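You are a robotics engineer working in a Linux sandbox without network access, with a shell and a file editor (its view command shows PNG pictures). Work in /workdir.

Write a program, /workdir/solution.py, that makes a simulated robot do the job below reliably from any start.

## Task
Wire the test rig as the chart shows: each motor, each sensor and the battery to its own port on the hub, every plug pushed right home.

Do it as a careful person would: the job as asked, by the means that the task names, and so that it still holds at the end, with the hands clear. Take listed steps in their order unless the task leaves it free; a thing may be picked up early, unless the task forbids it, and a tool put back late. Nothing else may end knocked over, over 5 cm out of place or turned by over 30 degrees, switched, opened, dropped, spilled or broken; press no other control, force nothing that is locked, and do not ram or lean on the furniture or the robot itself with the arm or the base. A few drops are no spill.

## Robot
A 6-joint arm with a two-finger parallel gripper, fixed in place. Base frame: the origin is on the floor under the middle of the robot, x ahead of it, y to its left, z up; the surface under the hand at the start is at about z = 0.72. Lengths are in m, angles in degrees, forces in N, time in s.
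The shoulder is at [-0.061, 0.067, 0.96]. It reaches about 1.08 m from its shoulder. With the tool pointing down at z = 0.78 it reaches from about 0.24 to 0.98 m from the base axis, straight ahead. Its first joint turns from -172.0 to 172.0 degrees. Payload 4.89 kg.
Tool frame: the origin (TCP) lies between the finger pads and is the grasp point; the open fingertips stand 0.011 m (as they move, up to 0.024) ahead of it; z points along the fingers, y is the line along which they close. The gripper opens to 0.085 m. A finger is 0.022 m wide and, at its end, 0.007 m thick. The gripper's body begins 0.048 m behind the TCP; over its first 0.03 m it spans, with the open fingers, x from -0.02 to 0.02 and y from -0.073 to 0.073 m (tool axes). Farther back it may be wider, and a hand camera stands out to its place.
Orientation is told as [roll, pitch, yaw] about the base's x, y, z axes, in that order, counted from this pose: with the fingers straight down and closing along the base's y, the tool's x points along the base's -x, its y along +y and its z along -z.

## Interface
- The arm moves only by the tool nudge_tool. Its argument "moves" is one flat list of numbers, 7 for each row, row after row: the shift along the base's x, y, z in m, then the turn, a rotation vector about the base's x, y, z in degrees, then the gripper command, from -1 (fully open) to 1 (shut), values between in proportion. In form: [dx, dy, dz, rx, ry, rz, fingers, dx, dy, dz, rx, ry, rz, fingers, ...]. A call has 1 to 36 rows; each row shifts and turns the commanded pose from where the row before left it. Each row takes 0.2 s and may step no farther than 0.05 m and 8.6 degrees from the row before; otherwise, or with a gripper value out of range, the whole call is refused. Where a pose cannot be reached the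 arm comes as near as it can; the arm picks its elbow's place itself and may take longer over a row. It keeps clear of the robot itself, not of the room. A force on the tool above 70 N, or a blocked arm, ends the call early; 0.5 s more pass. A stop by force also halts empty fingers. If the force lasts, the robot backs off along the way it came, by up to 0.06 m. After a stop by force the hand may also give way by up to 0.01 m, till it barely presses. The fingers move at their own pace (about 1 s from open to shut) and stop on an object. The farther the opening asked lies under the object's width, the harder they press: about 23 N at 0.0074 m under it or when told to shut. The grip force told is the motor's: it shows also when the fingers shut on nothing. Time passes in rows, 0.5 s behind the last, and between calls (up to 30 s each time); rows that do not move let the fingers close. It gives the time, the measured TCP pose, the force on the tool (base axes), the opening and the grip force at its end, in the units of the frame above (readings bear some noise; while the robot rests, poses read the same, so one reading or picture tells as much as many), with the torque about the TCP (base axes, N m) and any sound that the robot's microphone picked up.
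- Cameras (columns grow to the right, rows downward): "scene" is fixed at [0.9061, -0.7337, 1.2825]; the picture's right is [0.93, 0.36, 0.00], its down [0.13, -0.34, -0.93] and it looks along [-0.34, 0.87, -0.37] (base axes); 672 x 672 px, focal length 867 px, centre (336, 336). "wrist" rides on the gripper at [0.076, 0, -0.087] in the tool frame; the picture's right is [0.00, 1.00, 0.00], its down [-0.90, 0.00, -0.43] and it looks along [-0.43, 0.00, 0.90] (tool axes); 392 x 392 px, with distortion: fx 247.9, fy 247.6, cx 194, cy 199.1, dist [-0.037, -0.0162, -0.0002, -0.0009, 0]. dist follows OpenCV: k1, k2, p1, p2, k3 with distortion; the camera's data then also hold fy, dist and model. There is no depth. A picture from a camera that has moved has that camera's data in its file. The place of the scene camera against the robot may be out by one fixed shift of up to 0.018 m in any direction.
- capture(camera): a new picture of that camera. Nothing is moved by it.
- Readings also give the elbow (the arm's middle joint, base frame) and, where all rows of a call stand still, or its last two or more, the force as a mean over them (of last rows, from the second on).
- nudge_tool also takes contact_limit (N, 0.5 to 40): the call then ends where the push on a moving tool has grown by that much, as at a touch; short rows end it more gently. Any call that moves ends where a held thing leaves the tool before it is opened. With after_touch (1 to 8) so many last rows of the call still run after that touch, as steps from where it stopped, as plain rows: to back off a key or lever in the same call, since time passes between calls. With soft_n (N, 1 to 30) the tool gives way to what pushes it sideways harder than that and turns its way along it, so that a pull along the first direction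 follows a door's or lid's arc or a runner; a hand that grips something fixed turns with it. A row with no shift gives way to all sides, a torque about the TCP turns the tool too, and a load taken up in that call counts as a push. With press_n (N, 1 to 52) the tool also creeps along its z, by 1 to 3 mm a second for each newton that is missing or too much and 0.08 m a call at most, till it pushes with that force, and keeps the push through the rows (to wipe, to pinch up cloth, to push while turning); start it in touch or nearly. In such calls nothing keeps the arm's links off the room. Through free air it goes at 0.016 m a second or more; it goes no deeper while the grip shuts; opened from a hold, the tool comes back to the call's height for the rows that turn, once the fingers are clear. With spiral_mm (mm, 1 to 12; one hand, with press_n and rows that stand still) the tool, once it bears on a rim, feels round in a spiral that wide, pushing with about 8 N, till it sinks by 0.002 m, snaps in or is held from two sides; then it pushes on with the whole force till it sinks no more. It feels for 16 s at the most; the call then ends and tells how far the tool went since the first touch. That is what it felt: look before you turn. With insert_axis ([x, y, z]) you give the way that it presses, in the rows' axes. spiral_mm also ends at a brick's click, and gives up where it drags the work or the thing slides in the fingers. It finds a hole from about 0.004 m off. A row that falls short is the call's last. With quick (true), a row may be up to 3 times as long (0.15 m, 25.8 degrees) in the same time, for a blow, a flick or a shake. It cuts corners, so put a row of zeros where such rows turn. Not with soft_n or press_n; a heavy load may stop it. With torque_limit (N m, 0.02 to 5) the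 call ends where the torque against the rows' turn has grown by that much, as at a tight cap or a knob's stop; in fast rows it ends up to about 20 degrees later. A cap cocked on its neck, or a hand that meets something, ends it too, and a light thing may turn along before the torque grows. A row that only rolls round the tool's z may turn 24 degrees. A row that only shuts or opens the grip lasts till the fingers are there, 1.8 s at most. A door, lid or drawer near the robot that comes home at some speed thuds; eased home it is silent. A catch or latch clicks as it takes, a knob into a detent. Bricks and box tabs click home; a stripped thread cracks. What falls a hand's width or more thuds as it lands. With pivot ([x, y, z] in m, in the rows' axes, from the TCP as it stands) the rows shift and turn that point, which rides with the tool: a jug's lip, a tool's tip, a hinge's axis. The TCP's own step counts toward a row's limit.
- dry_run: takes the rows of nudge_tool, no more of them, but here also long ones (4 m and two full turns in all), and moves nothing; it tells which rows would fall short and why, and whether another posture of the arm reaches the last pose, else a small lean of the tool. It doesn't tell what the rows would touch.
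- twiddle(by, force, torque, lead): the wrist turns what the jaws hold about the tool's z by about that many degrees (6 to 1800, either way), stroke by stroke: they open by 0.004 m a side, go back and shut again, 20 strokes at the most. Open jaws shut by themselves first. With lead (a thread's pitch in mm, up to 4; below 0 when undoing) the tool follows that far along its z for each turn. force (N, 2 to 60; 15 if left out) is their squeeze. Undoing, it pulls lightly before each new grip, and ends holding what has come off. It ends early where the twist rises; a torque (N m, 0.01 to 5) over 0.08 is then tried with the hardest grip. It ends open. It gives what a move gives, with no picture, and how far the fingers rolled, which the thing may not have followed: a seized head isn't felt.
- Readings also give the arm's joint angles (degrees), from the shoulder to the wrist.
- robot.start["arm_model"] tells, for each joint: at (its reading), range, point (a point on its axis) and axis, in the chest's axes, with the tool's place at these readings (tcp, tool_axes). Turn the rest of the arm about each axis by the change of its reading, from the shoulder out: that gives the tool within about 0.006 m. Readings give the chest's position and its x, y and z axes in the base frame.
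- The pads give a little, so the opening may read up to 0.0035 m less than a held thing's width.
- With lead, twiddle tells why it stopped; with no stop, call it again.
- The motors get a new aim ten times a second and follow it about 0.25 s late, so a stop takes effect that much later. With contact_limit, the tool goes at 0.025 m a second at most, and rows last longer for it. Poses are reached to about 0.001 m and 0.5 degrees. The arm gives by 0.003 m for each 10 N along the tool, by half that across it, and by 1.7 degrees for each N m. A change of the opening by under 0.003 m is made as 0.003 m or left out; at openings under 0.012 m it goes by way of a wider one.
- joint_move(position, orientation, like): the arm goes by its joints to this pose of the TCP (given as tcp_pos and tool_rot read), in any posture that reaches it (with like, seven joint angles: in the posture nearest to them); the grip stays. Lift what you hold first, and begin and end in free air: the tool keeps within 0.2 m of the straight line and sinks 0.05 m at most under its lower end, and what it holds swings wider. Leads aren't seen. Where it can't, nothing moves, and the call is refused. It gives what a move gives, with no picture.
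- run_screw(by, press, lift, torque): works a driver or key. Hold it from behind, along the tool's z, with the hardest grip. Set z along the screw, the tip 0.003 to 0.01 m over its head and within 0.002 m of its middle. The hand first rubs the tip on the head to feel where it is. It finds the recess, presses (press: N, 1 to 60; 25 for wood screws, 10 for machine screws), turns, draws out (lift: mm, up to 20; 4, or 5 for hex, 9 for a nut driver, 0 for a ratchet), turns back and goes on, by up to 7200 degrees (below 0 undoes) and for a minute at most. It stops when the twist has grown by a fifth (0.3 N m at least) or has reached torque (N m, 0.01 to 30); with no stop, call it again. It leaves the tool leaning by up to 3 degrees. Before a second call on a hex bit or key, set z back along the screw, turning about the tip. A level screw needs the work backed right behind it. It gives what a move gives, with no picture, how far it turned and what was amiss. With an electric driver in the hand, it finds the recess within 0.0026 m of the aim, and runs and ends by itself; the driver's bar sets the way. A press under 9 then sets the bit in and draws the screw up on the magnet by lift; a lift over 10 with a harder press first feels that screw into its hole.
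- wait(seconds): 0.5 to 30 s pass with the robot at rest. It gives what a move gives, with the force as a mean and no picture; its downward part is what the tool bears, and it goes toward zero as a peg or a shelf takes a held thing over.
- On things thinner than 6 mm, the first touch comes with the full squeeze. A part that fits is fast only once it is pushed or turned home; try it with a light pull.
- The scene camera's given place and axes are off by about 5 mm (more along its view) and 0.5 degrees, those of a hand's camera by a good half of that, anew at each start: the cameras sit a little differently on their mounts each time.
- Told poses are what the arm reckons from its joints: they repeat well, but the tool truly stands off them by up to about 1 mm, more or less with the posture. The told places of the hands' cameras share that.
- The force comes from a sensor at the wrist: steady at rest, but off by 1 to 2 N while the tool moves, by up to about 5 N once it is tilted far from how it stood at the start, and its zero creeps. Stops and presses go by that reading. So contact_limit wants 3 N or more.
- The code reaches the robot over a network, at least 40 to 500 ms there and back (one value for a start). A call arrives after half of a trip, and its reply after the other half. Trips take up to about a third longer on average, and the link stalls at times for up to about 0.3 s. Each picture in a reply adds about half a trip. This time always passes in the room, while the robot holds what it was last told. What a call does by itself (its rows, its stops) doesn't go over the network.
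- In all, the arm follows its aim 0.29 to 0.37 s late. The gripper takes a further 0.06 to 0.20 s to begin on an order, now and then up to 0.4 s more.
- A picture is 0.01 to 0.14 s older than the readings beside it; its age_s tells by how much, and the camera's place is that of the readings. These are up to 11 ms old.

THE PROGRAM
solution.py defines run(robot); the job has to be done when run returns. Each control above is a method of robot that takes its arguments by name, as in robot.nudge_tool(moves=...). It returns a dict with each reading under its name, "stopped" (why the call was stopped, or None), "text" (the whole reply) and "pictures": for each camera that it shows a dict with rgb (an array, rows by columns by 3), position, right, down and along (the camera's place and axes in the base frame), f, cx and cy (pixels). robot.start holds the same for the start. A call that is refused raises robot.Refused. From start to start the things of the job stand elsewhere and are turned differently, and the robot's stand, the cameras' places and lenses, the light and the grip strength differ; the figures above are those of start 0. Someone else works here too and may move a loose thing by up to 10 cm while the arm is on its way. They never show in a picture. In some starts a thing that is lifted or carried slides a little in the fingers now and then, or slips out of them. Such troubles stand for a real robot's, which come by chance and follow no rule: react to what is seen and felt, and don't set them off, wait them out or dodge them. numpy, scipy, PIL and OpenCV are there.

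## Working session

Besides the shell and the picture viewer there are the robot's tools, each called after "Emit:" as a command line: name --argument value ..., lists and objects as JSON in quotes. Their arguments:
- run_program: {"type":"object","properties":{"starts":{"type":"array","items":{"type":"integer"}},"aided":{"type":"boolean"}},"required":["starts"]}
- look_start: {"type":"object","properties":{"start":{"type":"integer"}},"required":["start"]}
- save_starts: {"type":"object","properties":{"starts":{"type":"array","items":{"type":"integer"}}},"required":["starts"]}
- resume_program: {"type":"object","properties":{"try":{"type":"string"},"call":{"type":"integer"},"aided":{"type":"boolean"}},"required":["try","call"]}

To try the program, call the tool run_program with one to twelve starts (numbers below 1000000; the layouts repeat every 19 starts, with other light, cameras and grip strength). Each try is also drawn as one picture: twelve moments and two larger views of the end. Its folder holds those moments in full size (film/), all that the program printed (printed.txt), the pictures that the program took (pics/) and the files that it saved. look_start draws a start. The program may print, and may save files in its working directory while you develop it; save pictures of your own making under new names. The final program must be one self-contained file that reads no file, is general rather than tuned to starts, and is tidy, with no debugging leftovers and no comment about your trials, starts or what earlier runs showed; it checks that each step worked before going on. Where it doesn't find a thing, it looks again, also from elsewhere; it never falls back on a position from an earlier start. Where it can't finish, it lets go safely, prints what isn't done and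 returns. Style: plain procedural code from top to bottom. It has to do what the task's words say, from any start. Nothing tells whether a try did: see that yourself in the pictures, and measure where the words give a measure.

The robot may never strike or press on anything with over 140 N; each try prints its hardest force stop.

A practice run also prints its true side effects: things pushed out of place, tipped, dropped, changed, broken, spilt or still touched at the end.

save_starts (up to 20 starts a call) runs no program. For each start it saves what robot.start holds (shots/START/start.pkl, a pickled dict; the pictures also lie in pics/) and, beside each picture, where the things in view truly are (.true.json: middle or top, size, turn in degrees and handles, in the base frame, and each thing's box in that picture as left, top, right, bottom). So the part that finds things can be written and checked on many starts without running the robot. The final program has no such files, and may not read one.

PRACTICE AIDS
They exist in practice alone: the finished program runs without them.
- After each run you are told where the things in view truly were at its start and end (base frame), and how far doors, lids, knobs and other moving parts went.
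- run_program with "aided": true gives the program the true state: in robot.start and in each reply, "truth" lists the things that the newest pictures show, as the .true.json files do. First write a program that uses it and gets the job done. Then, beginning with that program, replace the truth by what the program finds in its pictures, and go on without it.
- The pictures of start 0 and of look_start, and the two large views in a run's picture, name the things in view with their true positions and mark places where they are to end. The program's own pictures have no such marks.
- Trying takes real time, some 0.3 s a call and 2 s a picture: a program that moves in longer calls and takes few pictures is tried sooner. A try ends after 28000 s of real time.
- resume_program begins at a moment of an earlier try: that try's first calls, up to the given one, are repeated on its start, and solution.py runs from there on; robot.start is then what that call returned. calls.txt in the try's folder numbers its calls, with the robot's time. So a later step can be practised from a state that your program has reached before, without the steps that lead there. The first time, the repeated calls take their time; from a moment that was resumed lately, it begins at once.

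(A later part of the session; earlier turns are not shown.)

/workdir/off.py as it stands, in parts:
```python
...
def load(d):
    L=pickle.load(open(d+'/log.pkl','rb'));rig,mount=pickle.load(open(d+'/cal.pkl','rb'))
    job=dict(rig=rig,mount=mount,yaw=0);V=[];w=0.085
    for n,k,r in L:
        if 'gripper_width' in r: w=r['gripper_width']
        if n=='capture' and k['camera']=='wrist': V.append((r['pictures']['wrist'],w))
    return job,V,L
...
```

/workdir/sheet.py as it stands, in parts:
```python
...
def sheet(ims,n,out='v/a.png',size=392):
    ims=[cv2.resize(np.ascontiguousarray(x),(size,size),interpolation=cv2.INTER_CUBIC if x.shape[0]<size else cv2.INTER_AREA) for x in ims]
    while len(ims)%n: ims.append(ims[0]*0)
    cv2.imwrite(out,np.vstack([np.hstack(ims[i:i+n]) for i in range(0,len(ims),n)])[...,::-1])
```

```bash
cd /workdir; cat src/p3_rig.py src/p4_map.py
```

```text
# ---------------------------------------------------------------- finding the rig

def spot_rig(job, view):
    """Looks for the row of ports, tried on every red patch; gives a score and the rig's pose."""
    base = dict(job, rig=np.array([0.0, 0.0, TABLE_Z, 0.0]))
    places = np.array([port_place(name) for name in PORTS])
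    colours = np.repeat([colour for _, colour in PORTS.values()], 4)
    rims = (places[:, None] + [[0, 0.0105, 0], [0, -0.0105, 0], [0, 0, 0.007], [0, 0, -0.007]]).reshape(-1, 3)
    casing = (places[:, None] + [[0, 0.017, 0], [0, -0.017, 0], [0, 0, -0.017]]).reshape(-1, 3)
    bright = view["smooth"].max(2)
    dark = np.clip(1.6 - 2 * bright / np.median(bright), 0, 1).astype(np.float32)
    tint = cv2.GaussianBlur(np.minimum(view["tint"], 0.6) / 0.6, (0, 0), 1.0)
    count, _, stats, centres = cv2.connectedComponentsWithStats((view["tint"][..., RED] > 0.45).astype(np.uint8))
    patches = sorted((i for i in range(1, count) if 8 < stats[i, 4] < 2500), key=lambda i: -stats[i, 4])[:25]
    yaws = np.arange(-180.0, 180.0, 0.75)
    turns = Rotation.from_euler("z", yaws[:, None], degrees=True).as_matrix()
    eye = camera_pose(base, view)[0]
    best = (0.0, None)
    rises = (0.0,) if view["on_hand"] else (-0.024, -0.012, 0.0, 0.012, 0.024)
    for patch, name, rise in itertools.product(patches, ("PWR", "BATTERY"), rises):
        anchor = point_at_height(base, view, centres[patch], PORT_Z + rise)
        if np.linalg.norm(anchor[:2]) > 1.3:
            continue
        on_rims, on_casing = (project(base, view, anchor + np.einsum("aij,pj->api", turns, points - port_place(name)))
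                              for points in (rims, casing))
        lit = sample(tint, on_rims)[:, np.arange(len(rims)), colours].reshape(len(yaws), -1, 4).mean(2)
        framed = sample(dark, on_casing).reshape(len(yaws), -1, 3).mean(2)
        scores = (lit * framed).sum(1) * (turns[:, :, 0] @ (anchor - eye) > 0)
        i = int(scores.argmax())
        if scores[i] > best[0]:
            origin = anchor - turns[i] @ port_place(name)
            best = (float(scores[i]), np.array([origin[0], origin[1], TABLE_Z, yaws[i]]))
    return best


def match_port(job, view, name, reach):
    """The pixel of a port's middle, sought within reach of where it is expected, or None."""
    centre, colour, cell = port_place(name), PORTS[name][1], 0.00025
    ray = centre - camera_pose(job, view)[0]
    corners = project(job, view, centre + [[0, y, z] for y in (-0.015, 0.015) for z in (-0.012, 0.012)])
    if np.linalg.norm(ray) > 0.36 or ray[0] < 0.38 * np.linalg.norm(ray) or not in_sight(view, corners).all():
        return None
    half, slack = 56, int(reach / cell)
    z, y = np.mgrid[-half - slack:half + slack + 1, -half - slack:half + slack + 1] * cell
    patch = sample(view["contrast"][colour], project(job, view, centre + np.stack([0 * y, y, z], -1)))
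    z, y = np.abs(np.mgrid[-half:half + 1, -half:half + 1] * cell)
    ring = (y < BEZEL[0] / 2) & (z < BEZEL[1] / 2) & ~((y < HOLES[colour][0] / 2) & (z < HOLES[colour][1] / 2))
    match = cv2.matchTemplate(patch, cv2.GaussianBlur(ring.astype(np.float32), (0, 0), 4), cv2.TM_CCOEFF_NORMED)
    _, score, _, (column, row) = cv2.minMaxLoc(match)
    if score < 0.8 or not (0 < column < 2 * slack and 0 < row < 2 * slack):
        return None
    offset = [index - slack + (a - c) / (2 * min(a - 2 * b + c, -1e-9))
              for index, (a, b, c) in ((column, match[row, column - 1:column + 2]), (row, match[row - 1:row + 2, column]))]
    return project(job, view, centre + np.array([0, *offset]) * cell)


def adjust_rig(job, views, reach):
    """Fits the rig's pose and the hand camera's mount to the ports seen; gives their number and the misfit."""
    found = []
    for view in views:
        pixels = {name: match_port(job, view, name, reach) for name in PORTS}
        names = [name for name in PORTS if pixels[name] is not None]
        if names:
            found.append((view, np.array([port_place(name) for name in names]), np.array([pixels[name] for name in names])))
    if not found:
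        return 0, np.inf

    def misfit(values):
        trial = dict(job, rig=values[:4], mount=values[4:])
        errors = [(project(trial, view, places) - pixels).ravel() for view, places, pixels in found]
        expected = np.append(values[4:] / [0.004, 0.004, 0.007, 0.007, 0.007, 0.007], (values[2] - TABLE_Z) / 0.004)
        return np.concatenate(errors + [0.4 * expected])

    fit = least_squares(misfit, np.append(job["rig"], job["mount"]), loss="soft_l1", f_scale=0.5,
                        x_scale=[0.001] * 3 + [0.1] + [0.001] * 6)
    job["rig"], job["mount"] = fit.x[:4], fit.x[4:]
    return sum(len(places) for _, places, _ in found), float(np.median(np.abs(fit.fun)))


def find_rig(job):
    """Finds the rig roughly, from the first pictures or else by looking round with the hand."""
    views = [make_view(picture, camera == "wrist") for camera, picture in job["robot"].start["pictures"].items()]
    bearing = np.degrees(np.arctan2(job["aim"][0][1], job["aim"][0][0]))
    for swing in (0, 35, 70, -35, -70, -105, 105):
        score, pose = max((spot_rig(job, view) for view in views), key=lambda found: found[0])
        if score > 3.0:
            job["rig"], job["yaw"] = pose, job["yaw"] + job["rig"][3] - pose[3]
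            move(job, (-0.2, 0.0, 0.30), width=FULL_OPEN)
            move(job, (-0.14, 0.0, 0.20), pitch=-20, rest=1)
            view = look(job)
            score, pose = spot_rig(job, view)
            if score > 3.0:
                job["rig"], job["yaw"] = pose, job["yaw"] + wrap(job["rig"][3] - pose[3])
                if adjust_rig(job, [view], 0.012)[0] >= 4:
                    return [view]
            move(job, (-0.2, 0.0, 0.32))
        job["rig"], job["yaw"] = np.array([0.0, 0.0, TABLE_Z, 0.0]), job["yaw"] + job["rig"][3]
        way = float(np.clip(bearing + swing, -150, 150))
        move(job, 0.42 * heading(way) + [0, 0, 0.36], yaw=way, pitch=-15, width=FULL_OPEN, rest=1)
        views = [look(job), look(job, "scene")]
    return []


def calibrate(job, views):
    """Looks at the ports from many sides, which fixes both the rig's pose and the camera's mount."""
    for y in (0.0, 0.24, -0.26):
        for aside, height, yaw, pitch in ((0.04, 0.125, -35, -15), (0.0, 0.13, 0, -28), (-0.04, 0.125, 35, -15)):
            move(job, (-0.075, y + aside, height), yaw, pitch, rest=1)
            views.append(look(job))
        adjust_rig(job, views, 0.008)
    for y in (-0.35, -0.225, -0.068, 0.068, 0.22, 0.30):
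        move(job, (-0.06, y, 0.09), rest=1)
        views.append(look(job))
    count, misfit = adjust_rig(job, views, 0.004)
    return count >= 25 and misfit < 0.6


# ---------------------------------------------------------------- the map of the leads

MAP_CORNER = np.array([0.03, 0.60])     # x and y of the first cell; rows run to -x, columns to -y
MAP_SHAPE = (500, 1240)
CELL = 0.001
LEVELS = (0.002, 0.0075, 0.014, 0.020, 0.026, 0.032)


def to_cell(points):
    """Map pixels (column, row) of points in the rig's frame."""
    return ((MAP_CORNER - np.asarray(points)[..., :2]) / CELL)[..., ::-1]


def steepness(job, view, points):
    ray = points - camera_pose(job, view)[0]
    return (-ray[..., 2] / np.linalg.norm(ray, axis=-1)).astype(np.float32)


def agree(total, weights, weakest):
    """How surely a colour is at a place, from the views' weighted sum and the view that shows it least."""
    return np.minimum(total / np.maximum(weights, 1e-6)[..., None], 1.5 * weakest + 0.08)


def colour_at(job, views, points):
    """How surely each colour is at these points, by all views that see them."""
    total, weights, weakest = 0.0, 0.0, 2.0
    for view in views:
        pixels = project(job, view, points)
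        weight = in_sight(view, pixels) * np.maximum(steepness(job, view, points), 0) ** 6
        weight = weight * (weight > 0.04)
        values = sample(view["tint"], pixels)
        total, weights = total + values * weight[..., None], weights + weight
        weakest = np.minimum(weakest, values + 2.0 * (weight == 0)[..., None])
    return agree(total, weights, weakest)


def build_map(job, views):
    """Level slices through the room over the table that tell how surely each colour is there."""
    rows, columns = np.mgrid[:MAP_SHAPE[0]:4, :MAP_SHAPE[1]:4] + 1.5
    flat = np.dstack([MAP_CORNER[0] - rows * CELL, MAP_CORNER[1] - columns * CELL, 0 * rows])
    slices = []
    for level in LEVELS:
        total, weakest = np.zeros((*MAP_SHAPE, 3), np.float32), np.full((*MAP_SHAPE, 3), 2.0, np.float32)
        weights, witnesses = np.zeros((2, *MAP_SHAPE), np.float32)
        for view in views:
            pixels = project(job, view, flat + [0, 0, level]).astype(np.float32)
            steep = steepness(job, view, flat + [0, 0, level])
            left, top, wide, high = cv2.boundingRect((in_sight(view, pixels) & (steep > 0.62)).astype(np.uint8))
            if wide < 2 or high < 2:
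                continue
            pixels, steep = (cv2.resize(coarse[top:top + high, left:left + wide], None, fx=4, fy=4) for coarse in (pixels, steep))
            part = np.s_[4 * top + 2:4 * (top + high) - 2, 4 * left + 2:4 * (left + wide) - 2]
            pixels, steep = np.ascontiguousarray(pixels[2:-2, 2:-2]), steep[2:-2, 2:-2]
            seen = in_sight(view, pixels) & (steep > 0.62)
            values = cv2.remap(view["tint"], pixels, None, cv2.INTER_LINEAR)
            weight = seen * steep ** 6
            total[part] += values * weight[..., None]
            weights[part] += weight
            witnesses[part] += seen
            weakest[part] = np.minimum(weakest[part], values + np.float32(2) * ~seen[..., None])
        slices.append(agree(total, weights, weakest) * (witnesses >= (1 if level < 0.015 else 2))[..., None])
    slices = np.array(slices, np.float32)
    slices[:, :int(MAP_CORNER[0] / CELL) + 9, int((MAP_CORNER[1] - 0.36) / CELL):int((MAP_CORNER[1] + 0.41) / CELL)] = 0
    strongest = cv2.dilate(slices[:3].max(0), np.ones((41, 41), np.uint8))
    return np.clip(slices / np.clip(cv2.blur(strongest, (21, 21)), 0.6, 1.0), 0, 1)


def from_above(slices):
    return (slices * (1 - 4 * np.float32(LEVELS))[:, None, None, None]).max(0)


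# ---------------------------------------------------------------- finding plugs

def on_plug(pose, points):
    """Points given in a plug's frame (x toward the nose), in the rig's; pose: x, y, z, yaw, pitch, roll."""
    return pose[:3] + np.asarray(points) @ turn(*pose[3:]).T


def outline_edges(job, view, colour, pose, reach):
    """Where a plug's outline is seen near that of the posed model, and the share of it that was found."""
    rounding = 0.0015
    corners = np.array(list(itertools.product((-1, 1), repeat=3))) * (BODY / 2 - rounding)
    pixels = project(job, view, on_plug(pose, corners))
    place, axes = camera_pose(job, view)
    scale = view["f"] / max((pose[:3] - place) @ axes[:, 2], 0.02)
    if pixels.min() < -50 or pixels.max() > 500:
        return None
    hull = cv2.convexHull(pixels.astype(np.float32), returnPoints=False).ravel()
    points, normals = [], []
    for a, b in zip(hull, np.roll(hull, -1)):
        side = pixels[b] - pixels[a]
        length = np.linalg.norm(side)
        normal = np.array([side[1], -side[0]]) / max(length, 1e-6)
        normal *= np.sign(normal @ (pixels[a] - pixels.mean(0)))
        for share in (np.arange(int(length / 1.5)) + 0.5) / max(int(length / 1.5), 1):
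            points.append(corners[a] + share * (corners[b] - corners[a]))
            normals.append(normal)
    if not points:
        return None
    points, normals = np.array(points), np.array(normals)
    rim = project(job, view, on_plug(pose, points)) + normals * rounding * scale
    tail = project(job, view, on_plug(pose, [[-BODY[0] / 2 - back, 0, 0] for back in np.linspace(0, 0.016, 9)]))
    usable = np.linalg.norm(rim[:, None] - tail, axis=2).min(1) > 0.0048 * scale
    usable &= in_sight(view, rim + 2 * normals) | view.get("holding", False)
    steps = np.arange(-reach * scale - 2.5, reach * scale + 2.5, 0.25)
    lines = rim[:, None] + steps[:, None] * normals[:, None]
    strength = sample(view["contrast"][colour], lines)
    tint = sample(view["tint"], lines)
    fall = (strength[:, :-4] - strength[:, 4:])[:, 6:-6]
    inner, outer = tint[:, :-16], tint[:, 16:]
    clean = (inner[..., colour] - outer[..., colour] > 0.28) & (np.delete(outer, colour, 2).max(2) < 0.45)
    if view.get("holding"):
        clean |= (strength[:, 16:] < 0.5 * strength[:, :-16]) & (inner[..., colour] > 0.45)
    middle = (steps[:-4] + steps[4:])[6:-6] / 2
    best = (fall * clean * np.exp(-0.5 * (middle / (reach * scale)) ** 2)).argmax(1)
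    rows = np.arange(len(rim))
    found = usable & clean[rows, best] & (fall[rows, best] > 4)
    weight = np.maximum(fall - 0.5 * fall[rows, best, None], 0) * (np.abs(middle - middle[best, None]) < 1.6)
    offset = (weight @ middle) / np.maximum(weight.sum(1), 1e-6)
    seen = rim + normals * (offset - rounding * scale)[:, None]
    return points[found], normals[found], seen[found], int(usable.sum())


def fit_plug(job, views, colour, pose, spread, reaches=(0.004, 0.0025, 0.0015)):
    """Fits a plug's pose to its outline in the views; gives the pose and the share of the outline that fits."""
    guess, spread, share = np.array(pose, float), np.array(spread, float), 0.0
    pose = guess
    for reach in reaches:
        edges = [(view, found) for view in views if (found := outline_edges(job, view, colour, pose, reach))]
        if sum(len(found[0]) for _, found in edges) < 10:
            return pose, 0.0

        def misfit(change):
            return np.concatenate([((project(job, view, on_plug(guess + change * spread, points)) - seen) * normals).sum(1)
                                   for view, (points, normals, seen, _) in edges])

        def softened(change):
            errors = misfit(change)
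            return np.append(np.sign(errors) * 0.6 * np.sqrt(np.log1p((errors / 0.6) ** 2)), 0.6 * change)

        change = least_squares(softened, (pose - guess) / spread, method="lm", max_nfev=80).x
        pose = guess + change * spread
        share = float((np.abs(misfit(change)) < 0.9).sum() / sum(found[3] for _, found in edges))
    return pose, share


def nearest_views(job, views, place, count):
    seeing = [view for view in views if in_sight(view, project(job, view, place[:3] + np.zeros((1, 3))))[0]]
    return sorted(seeing, key=lambda view: -steepness(job, view, place[:3]))[:count]


def spot_plugs(job, views, slices, colour, count):
    """Up to count loose plugs of a colour, the surest first."""
    top, low, above = slices[2, ..., colour], slices[1, ..., colour], from_above(slices)
    others = np.delete(above, colour, 2).max(2)
    solid = np.maximum(top, 0.7 * others * (cv2.blur(top, (15, 15)) > 0.25)).astype(np.float32)
    rows, columns = np.nonzero((cv2.blur(top, (15, 15)) > 0.45)[::2, ::2])
    if not len(rows):
        return []
    places = MAP_CORNER - 2 * CELL * np.column_stack([rows, columns])
    parts = [(solid, 1.5, list(itertools.product((-12, -6, 0, 6, 12), (-7, 0, 7)))),
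             (top, -1.0, [(x, y) for x in (-12, -6, 0, 6, 12) for y in (-12, 12)] + [(17, y) for y in (-7, 0, 7)] + [(-18, -8), (-18, 8)]),
             (np.maximum(low, 0.6 * others), 0.4, [(-17, 0), (-20, 0), (-23, 0)]),
             (np.maximum(cv2.dilate(above[..., colour], np.ones((3, 3))), 0.6 * others), 0.3, [(-27, 0), (-31, 0), (-35, 0)])]
    yaws = np.arange(-180, 180, 7.5)
    scores = np.zeros((len(yaws), len(places)))
    for (i, yaw), (image, weight, offsets) in itertools.product(enumerate(yaws), parts):
        points = places[:, None] + 0.001 * np.array(offsets) @ turn(yaw)[:2, :2].T
        scores[i] += weight * sample(image, to_cell(points)).mean(1)
    plugs = []
    while len(plugs) < count + 2 and scores.max() > 0.95:
        i, j = np.unravel_index(scores.argmax(), scores.shape)
        pose = np.array([*places[j], BODY[2] / 2, yaws[i], 0, 0])
        close = nearest_views(job, views, pose, 4)
        pose, share = fit_plug(job, close, colour, pose, (0.004, 0.004, 0.0008, 10, 2, 2), (0.004, 0.002))
        plugs.append(dict(colour=colour, pose=pose, port=None, sureness=scores[i, j] + 1.5 * share))
        local = np.abs((places - pose[:2]) @ turn(pose[3])[:2, :2])
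        scores[:, ((local[:, 0] < 0.021) & (local[:, 1] < 0.014)) | (np.linalg.norm(places - places[j], axis=1) < 0.008)] = 0
    return sorted((plug for plug in plugs if plug["sureness"] > 1.5), key=lambda plug: -plug["sureness"])[:count]


# ---------------------------------------------------------------- tracing cables

CABLE = 0.412
STRIDE = 0.005


def cable_end(plug):
    return on_plug(plug["pose"], [-BODY[0] / 2 - RELIEF, 0, 0])[:2]


def cable_costs(slices, colour):
    """What a stride over each cell costs: nothing on a cable's middle, a little where another colour may hide it."""
    above = from_above(slices)
    own = cv2.GaussianBlur(above[..., colour], (0, 0), 1.2)
    own = own / np.clip(cv2.dilate(own, np.ones((7, 7), np.uint8)), 0.5, 1.0)
    hidden = cv2.dilate(np.delete(above, colour, 2).max(2), np.ones((3, 3), np.uint8))
    return np.minimum(3.0 * np.clip(0.9 - own, 0, 0.6) / 0.6, 3.0 - 2.0 * np.clip(2 * hidden - 0.4, 0, 1)).astype(np.float32)


def trace_cable(costs, start, ends):
    """Follows the cable from one plug; for each of the other plugs, the best way there as (cost, points)."""
    bends = np.radians(np.arange(-28, 29, 4.0))
    places = cable_end(start) + np.outer([-0.001, 0, 0.001], heading(start["pose"][3] + 90)[:2])
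    angles, totals = np.full(3, np.radians(start["pose"][3] + 180)), np.zeros(3)
    history, best = [(places, None)], [(np.inf, None)] * len(ends)
    for count in range(1, int((CABLE + 0.06) / STRIDE)):
        parent = np.repeat(np.arange(len(places)), len(bends))
        angles = (angles[:, None] + bends).ravel()
        stride = STRIDE * np.column_stack([np.cos(angles), np.sin(angles)])
        places = places[parent] + stride
        cost = 3.0 - (sample(3.0 - costs, to_cell(places)) + sample(3.0 - costs, to_cell(places - stride / 2))) / 2
        totals = (totals[:, None] + (bends / np.radians(16)) ** 2).ravel() + cost
        order = np.argsort(totals)
        order = order[totals[order] < totals[order[0]] + 45]
        cells = np.round(np.column_stack([places[order] / 0.002, np.degrees(angles[order]) / 8])).astype(np.int64)
        keep = order[np.sort(np.unique(cells @ [1 << 24, 1 << 12, 1], return_index=True)[1])[:2500]]
        places, angles, totals = places[keep], angles[keep], totals[keep]
        history.append((places, parent[keep]))
        for i, end in enumerate(ends if count * STRIDE > CABLE - 0.07 else ()):
            ahead, aside = ((cable_end(end) - places) @ turn(end["pose"][3])[:2, :2]).T
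            kink = wrap(np.degrees(angles) - end["pose"][3])
            wrong = np.abs(count * STRIDE + ahead - CABLE) / 0.008
            total = totals + (aside / 0.002) ** 2 + (kink / 18) ** 2 + np.minimum(wrong, 2) * wrong + 1e3 * (np.abs(ahead) > 0.004)
            if total.min() < min(best[i][0], 500):
                best[i] = (float(total.min()), (count, int(total.argmin())))
    ways = []
    for cost, last in best:
        points = []
        for count in range(last[0], -1, -1) if last else ():
            points.append(history[count][0][last[1]])
            last = (count, history[count][1][last[1]] if count else 0)
        ways.append((cost, np.array(points[::-1])))
    return ways


def pairings(items):
    if len(items) < 2:
        yield []
    for other in items[1:]:
        for rest in pairings([item for item in items[1:] if item != other]):
            yield [(items[0], other)] + rest
```

```bash
cd /workdir; cat src/dbg_tail.py src/x_collect.py off.py sheet.py a7.py exp_base.py
```

```text
_run = run
def run(robot):
    import pickle, traceback, zlib, time
    log = [("start", {}, dict(robot.start))]
    class Rec:
        start = robot.start
        Refused = robot.Refused
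        def __getattr__(self, name):
            def f(**k):
                r = getattr(robot, name)(**k)
                log.append((name, k, dict(r)))
                return r
            return f
    t0 = time.time()
    try:
        _run(Rec())
    finally:
        pickle.dump(log, open("log.pkl", "wb"))
        print("real", round(time.time() - t0), "cpu", round(time.process_time()))
def run(robot):
    job = dict(robot=robot, rig=np.array([0.0, 0.0, TABLE_Z, 0.0]), mount=np.zeros(6), width=FULL_OPEN, yaw=robot.start["tool_rot"][2])
    take_reply(job, robot.start)
    views = find_rig(job)
    ok = calibrate(job, views)
    print(ok, adjust_rig(job, views, 0.004), job['rig'].round(4), (job['mount'][:3]*1000).round(1), np.degrees(job['mount'][3:]).round(2))
    import pickle; pickle.dump((job['rig'], job['mount']), open('cal.pkl', 'wb'))
    move(job, (-0.07, 0.0, 0.235), pitch=-58, rest=1); look(job)
    move(job, (-0.0, -0.0, 0.17), pitch=-15, rest=1); look(job)
    ys = [0.36, 0.18, 0, -0.2, -0.4]
    for x in (-0.08, -0.24):
        for y in ys:
            move(job, (x, y, 0.19), rest=1); look(job)
        ys = ys[::-1]
import pickle,time,glob,sys,os
for f in sorted(glob.glob('/workdir/src/p[0-9]*.py')): exec(compile(open(f).read(),f,'exec'))
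np.set_printoptions(precision=4,suppress=True,linewidth=200)
from sheet import sheet
def load(d):
    L=pickle.load(open(d+'/log.pkl','rb'));rig,mount=pickle.load(open(d+'/cal.pkl','rb'))
    job=dict(rig=rig,mount=mount,yaw=0);V=[];w=0.085
    for n,k,r in L:
        if 'gripper_width' in r: w=r['gripper_width']
        if n=='capture' and k['camera']=='wrist': V.append((r['pictures']['wrist'],w))
    return job,V,L
def show_map(t):
    t=np.clip(t,0,1);im=np.full(t.shape,40.,np.float32)
    for c,rgb in enumerate(((70,130,255),(255,40,40),(255,230,0))): im=im*(1-t[...,c:c+1])+t[...,c:c+1]*np.array(rgb)
    return im.astype(np.uint8)
import sys,pickle,cv2,numpy as np
def sheet(ims,n,out='v/a.png',size=392):
    ims=[cv2.resize(np.ascontiguousarray(x),(size,size),interpolation=cv2.INTER_CUBIC if x.shape[0]<size else cv2.INTER_AREA) for x in ims]
    while len(ims)%n: ims.append(ims[0]*0)
    cv2.imwrite(out,np.vstack([np.hstack(ims[i:i+n]) for i in range(0,len(ims),n)])[...,::-1])
exec(open('off.py').read())
o=[]
for s in (0,1,2,4,9,12,13,15):
    job,V,L=load(f'runs/006_start{s}');t0=time.time()
    views=[make_view(p,True,w) for p,w in V[-10:]]
    sl=build_map(job,views);im=show_map(from_above(sl)*0.6);t1=time.time();txt=''
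    for c in range(3):
        P=spot_plugs(job,views,sl,c,(6,2,6)[c]+1);txt+=str([round(float(p['sureness']),1) for p in P]);P=P[:(6,2,6)[c]]
        for p in P: cv2.polylines(im,[(to_cell(on_plug(p['pose'],[[-.014,-.009,0],[.014,-.009,0],[.02,0,0],[.014,.009,0],[-.014,.009,0]]))*16).astype(np.int32)],True,(255,255,255),1,cv2.LINE_AA,4)
        co=cable_costs(sl,c);W={}
        for i in range(len(P)-1):
            for j,w in zip(range(i+1,len(P)),trace_cable(co,P[i],P[i+1:])): W[i,j]=w
        ms=sorted((sum(min(W[k][0],99) for k in m),m) for m in pairings(list(range(len(P)))))
        txt+=str([round(m[0]) for m in ms[:2]])
        for k,col in zip(ms[0][1],((255,255,255),(0,255,0),(255,0,255))):
            if len(W[k][1]): cv2.polylines(im,[(to_cell(W[k][1])*16).astype(np.int32)],False,col,1,cv2.LINE_AA,4);txt+=f' {round(W[k][0])}/{(len(W[k][1])-1)*5}'
    print(s,txt,round(t1-t0,1),round(time.time()-t1,1))
    o.append(im[25:425,130:1130])
cv2.imwrite('v/a.png',np.vstack([np.hstack(o[i:i+2]) for i in (0,2,4,6)])[...,::-1])
import numpy as np, time, pickle
from scipy.spatial.transform import Rotation as Rot
np.set_printoptions(precision=2,suppress=True,linewidth=200)
RIG=np.array([0.59601,0.41351,0]);H=45.05
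RR=Rot.from_euler('z',H,degrees=True)
PY=dict(zip('LEFT RIGHT ARM M1 M2 M3 PWR S1 S2 S3 BATTERY TOUCH COLOUR RANGE'.split(),np.array([332,257,182,102,68,34,0,-34,-68,-102,-185,-260,-322,-384])/1000))
def W(x,y,z): return RR.apply([x,y,z])+RIG
def U(p): return RR.inv().apply(np.array(p)-RIG)
st={}
def init(robot):
    st.update(robot=robot,r=robot.start,p=np.array(robot.start['tcp_pos']),R=Rot.from_euler('xyz',robot.start['tool_rot'],degrees=True),g=-1,log=[])
def G(w): return float(np.clip(1-2*w/0.085,-1,1))
def call(rows,**k):
    r=st['robot'].nudge_tool(moves=[float(x) for x in rows],**k);st['r']=r
    if r['stopped'] or 'press_n' in k:
        st['p']=np.array(r['tcp_pos']);st['R']=Rot.from_euler('xyz',r['tool_rot'],degrees=True)
    return r
def go(p,yaw,g=None,step=0.03,still=1,**k):
    if g is not None: st['g']=g
    R=Rot.from_euler('xyz',[0,0,yaw],degrees=True)
    d=np.array(p)-st['p']; rv=(R*st['R'].inv()).as_rotvec(degrees=True)
    n=int(min(33,max(1,np.ceil(np.linalg.norm(d)/step),np.ceil(np.linalg.norm(rv)/8))))
    st['p']=np.array(p);st['R']=R
    return call([*d/n,*rv/n,st['g']]*n+[0,0,0,0,0,0,st['g']]*still,**k)
def shift(d,still=1,n=1,**k):
    st['p']=st['p']+d
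    return call([*np.array(d)/n,0,0,0,st['g']]*n+[0,0,0,0,0,0,st['g']]*still,**k)
def grip(g):
    st['g']=g;return call([0,0,0,0,0,0,g])
def say(tag):
    r=st['r'];x=[l for l in r['text'].split('\n') if not any(l.startswith(k) for k in ('t:','tcp_pos','tool_rot','contact_force','moment','gripper_w','grasp_f','joint','elbow','chest'))]
    print(tag,'p',U(r['tcp_pos'])*1000,'F',RR.inv().apply(r['contact_force']),'M',RR.inv().apply(r['moment']),r['tool_rot'],r['gripper_width'],r['grasp_force'],x)
def pic(cam='wrist'):
    c=st['robot'].capture(camera=cam);st['log'].append((dict(st['r']),dict(c)));pickle.dump(st['log'],open('log.pkl','wb'));return c
def pick(p,yaw,z=0.7455):
    go([*p,0.80],yaw,G(0.034));go([*p,0.76],yaw);go([*p,z],yaw,contact_limit=5);say('down');grip(1);say('shut');pic()
    return st['r']['tcp_pos'][2]-0.7278
```

View /workdir/start0/pics/000_scene.png

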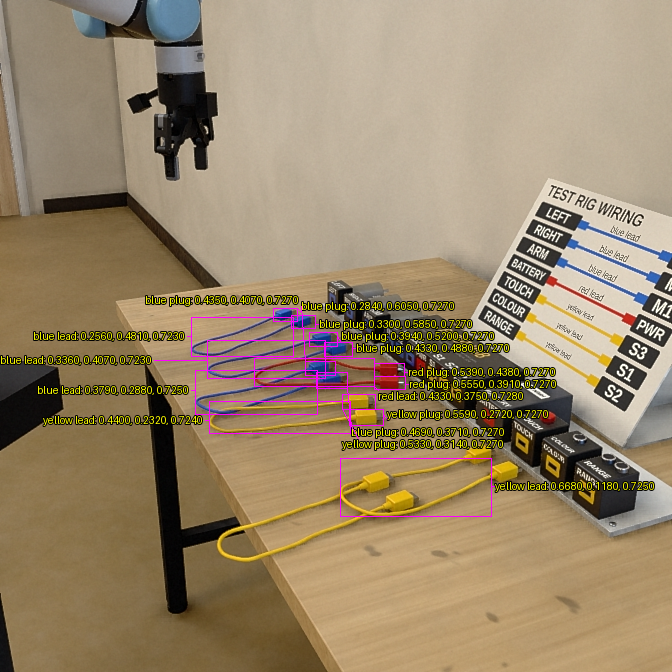

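```bash
cd /workdir; time python3 a7.py
```

```text
0 [3.5, 3.5, 3.5, 3.5, 3.4, 2.9][54, 165] 12/410 10/410 32/410[3.3, 3.3, 1.8][8] 8/410[3.1, 3.1, 3.0, 3.0, 2.7, 2.4, 1.8][127, 212] 14/410 14/410 3.1 14.8
1 [3.6, 3.6, 3.6, 3.6, 3.6, 3.3, 1.8][38, 195] 17/415 10/415 10/410[3.4, 3.3][10] 10/415[3.3, 3.3, 3.3, 3.2, 3.2, 3.1][30, 32] 10/415 10/415 10/410 2.5 13.4
2 [3.6, 3.6, 3.6, 3.5, 3.5, 3.4, 1.9][27, 107] 9/415 8/410 9/415[3.3, 3.2][10] 10/415[3.2, 3.1, 3.1, 3.0, 3.0, 2.9][31, 35] 9/415 11/410 10/410 2.1 13.4
4 [3.5, 3.5, 3.5, 3.4, 3.4, 3.3, 1.6][32, 142] 10/410 12/415 10/410[3.2, 3.2, 1.8][15] 15/415[2.8, 2.8, 2.7, 2.6, 2.5, 2.4][36, 51] 10/415 14/410 12/410 2.2 12.6
9 [3.5, 3.3, 3.3, 3.3, 3.1, 2.7][38, 208] 13/410 14/410 12/405[3.4, 3.4, 1.8][10] 10/415[3.2, 3.2, 3.1, 3.0, 3.0, 2.8, 1.8][30, 179] 10/415 9/410 11/410 2.0 13.7
12 [3.6, 3.6, 3.6, 3.6, 3.6, 3.5][32, 54] 10/410 11/410 11/410[3.3, 3.3][10] 10/415[3.2, 3.2, 3.1, 3.0, 3.0, 2.4][28, 207] 10/410 9/410 9/410 2.1 12.4
13 [3.6, 3.6, 3.6, 3.5, 3.4, 3.4, 1.7][38, 181] 17/410 10/410 12/410[3.4, 3.4, 1.7][9] 9/410[3.2, 3.1, 3.1, 3.0, 3.0, 2.8, 1.9][27, 28] 9/415 9/410 9/410 2.1 13.8
15 [3.6, 3.6, 3.6, 3.6, 3.5, 3.5][32, 35] 10/410 11/410 11/410[3.4, 3.4][9] 9/415[3.3, 3.3, 3.2, 3.2, 3.2, 3.1, 1.9][29, 208] 10/410 10/415 10/410 2.2 12.8
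real	2m6.310s
user	1m54.196s
sys	0m13.004s
```

View /workdir/v/a.png

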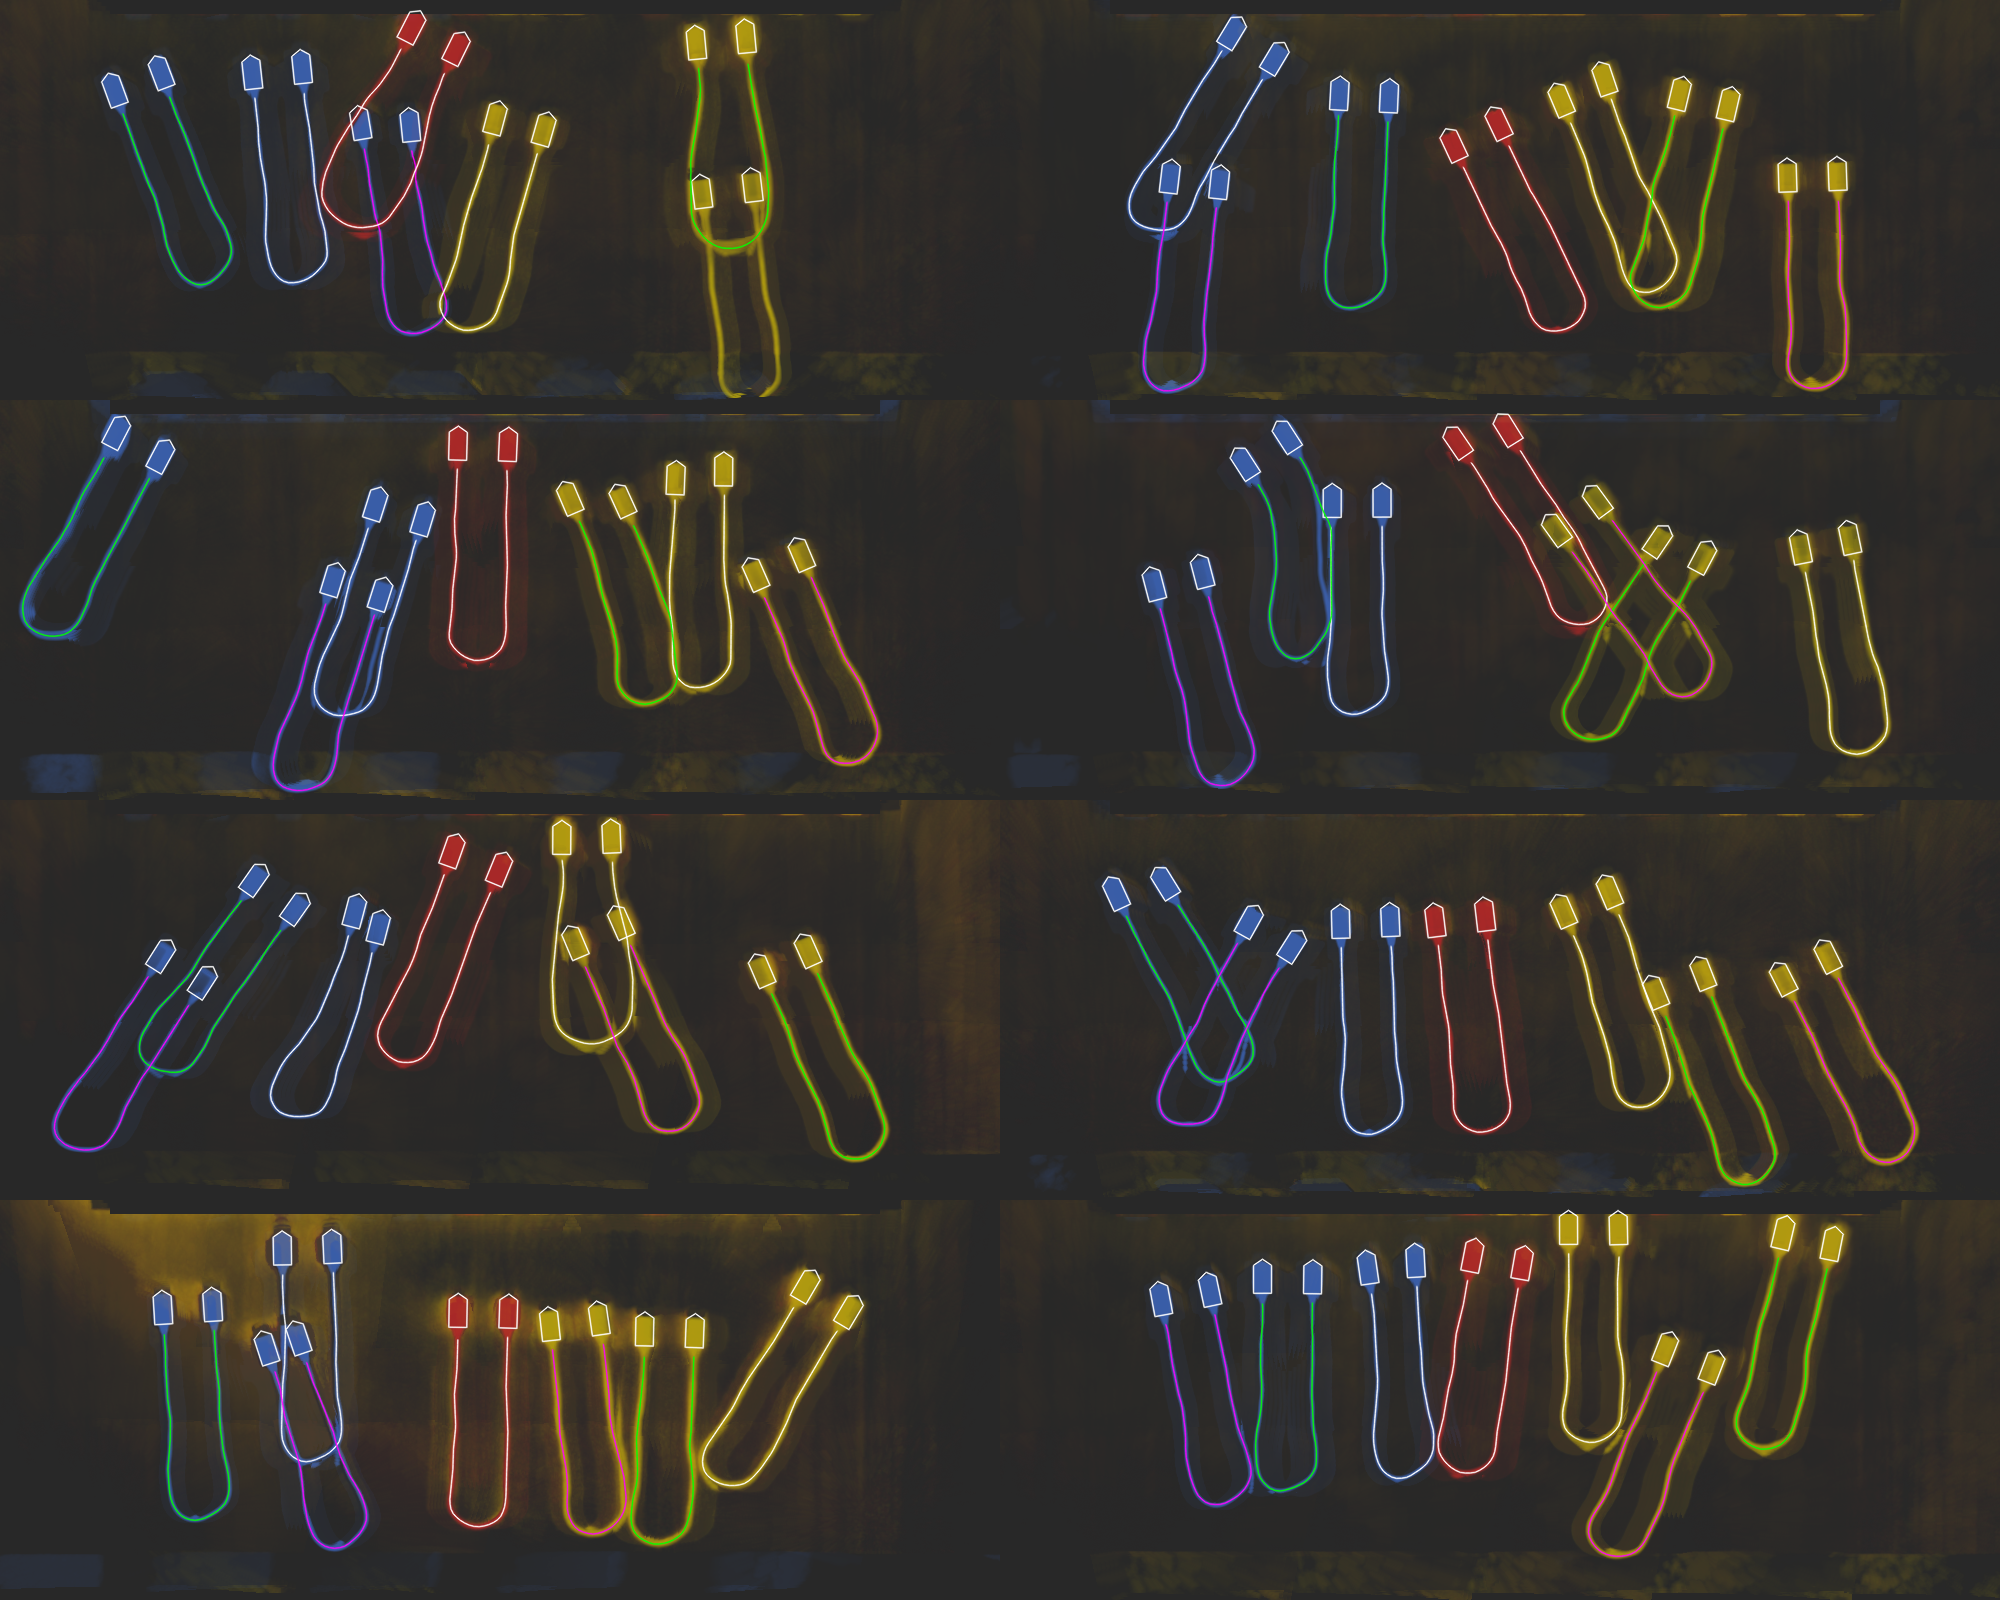

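```bash
cd /workdir; cat > b1.py <<'E'
exec(open('off.py').read())
ims=[]
for s in (0,1,2,4,9,12,13,15):
    job,V,L=load(f'runs/006_start{s}')
    ims.append(V[-12][0]['rgb'][::-1,::-1])
    if s in(0,13): ims.append(V[-11][0]['rgb'][::-1,::-1])
sheet(ims[:6],3,size=600)
E
python3 b1.py; python3 - <<'E'
import json,glob
for f in glob.glob('/workdir/shots/0/**/*scene*.true.json',recursive=True):
    d=json.load(open(f)); print(type(d)); 
    for t in (d if isinstance(d,list) else d.get('things',d)): print(str(t)[:230])
E
```

```text
<class 'dict'>
{'name': 'blue lead', 'centre': [0.256, 0.481, 0.723], 'corners': [[0.248, 0.403, 0.722], [0.32, 0.564, 0.727], [0.275, 0.584, 0.727], [0.203, 0.414, 0.722]], 'top_z': 0.727, 'box': [191, 317, 293, 356]}
{'name': 'blue plug', 'centre': [0.284, 0.605, 0.727], 'size': [0.018, 0.015, 0.05], 'yaw': -24.0, 'tilt': 90, 'foot_top_z': [0.72, 0.735], 'box': [273, 308, 297, 321]}
{'name': 'blue plug', 'centre': [0.33, 0.585, 0.727], 'size': [0.018, 0.015, 0.05], 'yaw': -24.0, 'tilt': 90, 'foot_top_z': [0.72, 0.735], 'box': [291, 315, 315, 328]}
{'name': 'blue lead', 'centre': [0.336, 0.407, 0.723], 'corners': [[0.309, 0.333, 0.722], [0.419, 0.47, 0.727], [0.38, 0.502, 0.727], [0.268, 0.355, 0.722]], 'top_z': 0.727, 'box': [207, 340, 325, 378]}
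{'name': 'blue plug', 'centre': [0.394, 0.52, 0.727], 'size': [0.018, 0.015, 0.05], 'yaw': -39.0, 'tilt': 90, 'foot_top_z': [0.72, 0.735], 'box': [309, 332, 337, 346]}
{'name': 'blue plug', 'centre': [0.433, 0.488, 0.727], 'size': [0.018, 0.015, 0.05], 'yaw': -39.0, 'tilt': 90, 'foot_top_z': [0.72, 0.735], 'box': [324, 342, 352, 356]}
{'name': 'blue lead', 'centre': [0.379, 0.288, 0.725], 'corners': [[0.359, 0.211, 0.728], [0.454, 0.353, 0.728], [0.422, 0.388, 0.728], [0.316, 0.232, 0.729]], 'top_z': 0.73, 'box': [195, 370, 317, 414]}
{'name': 'blue plug', 'centre': [0.435, 0.407, 0.727], 'size': [0.018, 0.015, 0.05], 'yaw': -36.0, 'tilt': 90, 'foot_top_z': [0.72, 0.735], 'box': [305, 361, 335, 375]}
{'name': 'blue plug', 'centre': [0.469, 0.371, 0.727], 'size': [0.018, 0.015, 0.05], 'yaw': -39.0, 'tilt': 90, 'foot_top_z': [0.72, 0.735], 'box': [316, 372, 347, 388]}
{'name': 'red lead', 'centre': [0.433, 0.375, 0.728], 'corners': [[0.535, 0.385, 0.727], [0.519, 0.432, 0.727], [0.354, 0.379, 0.723], [0.374, 0.323, 0.726]], 'top_z': 0.737, 'box': [254, 358, 374, 386]}
{'name': 'red plug', 'centre': [0.539, 0.438, 0.727], 'size': [0.018, 0.015, 0.046], 'yaw': -72.0, 'tilt': 90, 'foot_top_z': [0.72, 0.735], 'box': [374, 363, 404, 376]}
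{'name': 'red plug', 'centre': [0.555, 0.391, 0.727], 'size': [0.018, 0.015, 0.046], 'yaw': -71.0, 'tilt': 90, 'foot_top_z': [0.72, 0.735], 'box': [374, 376, 405, 389]}
{'name': 'yellow lead', 'centre': [0.44, 0.232, 0.724], 'corners': [[0.541, 0.262, 0.728], [0.515, 0.304, 0.727], [0.358, 0.212, 0.724], [0.384, 0.175, 0.722]], 'top_z': 0.728, 'box': [209, 401, 350, 433]}
{'name': 'yellow plug', 'centre': [0.533, 0.314, 0.727], 'size': [0.018, 0.015, 0.046], 'yaw': -60.0, 'tilt': 90, 'foot_top_z': [0.72, 0.735], 'box': [342, 394, 375, 409]}
{'name': 'yellow plug', 'centre': [0.559, 0.272, 0.727], 'size': [0.018, 0.015, 0.046], 'yaw': -61.0, 'tilt': 90, 'foot_top_z': [0.72, 0.735], 'box': [349, 409, 383, 425]}
{'name': 'yellow lead', 'centre': [0.668, 0.118, 0.725], 'corners': [[0.641, 0.047, 0.729], [0.754, 0.177, 0.727], [0.715, 0.209, 0.727], [0.596, 0.087, 0.728]], 'top_z': 0.731, 'box': [340, 458, 491, 516]}
```

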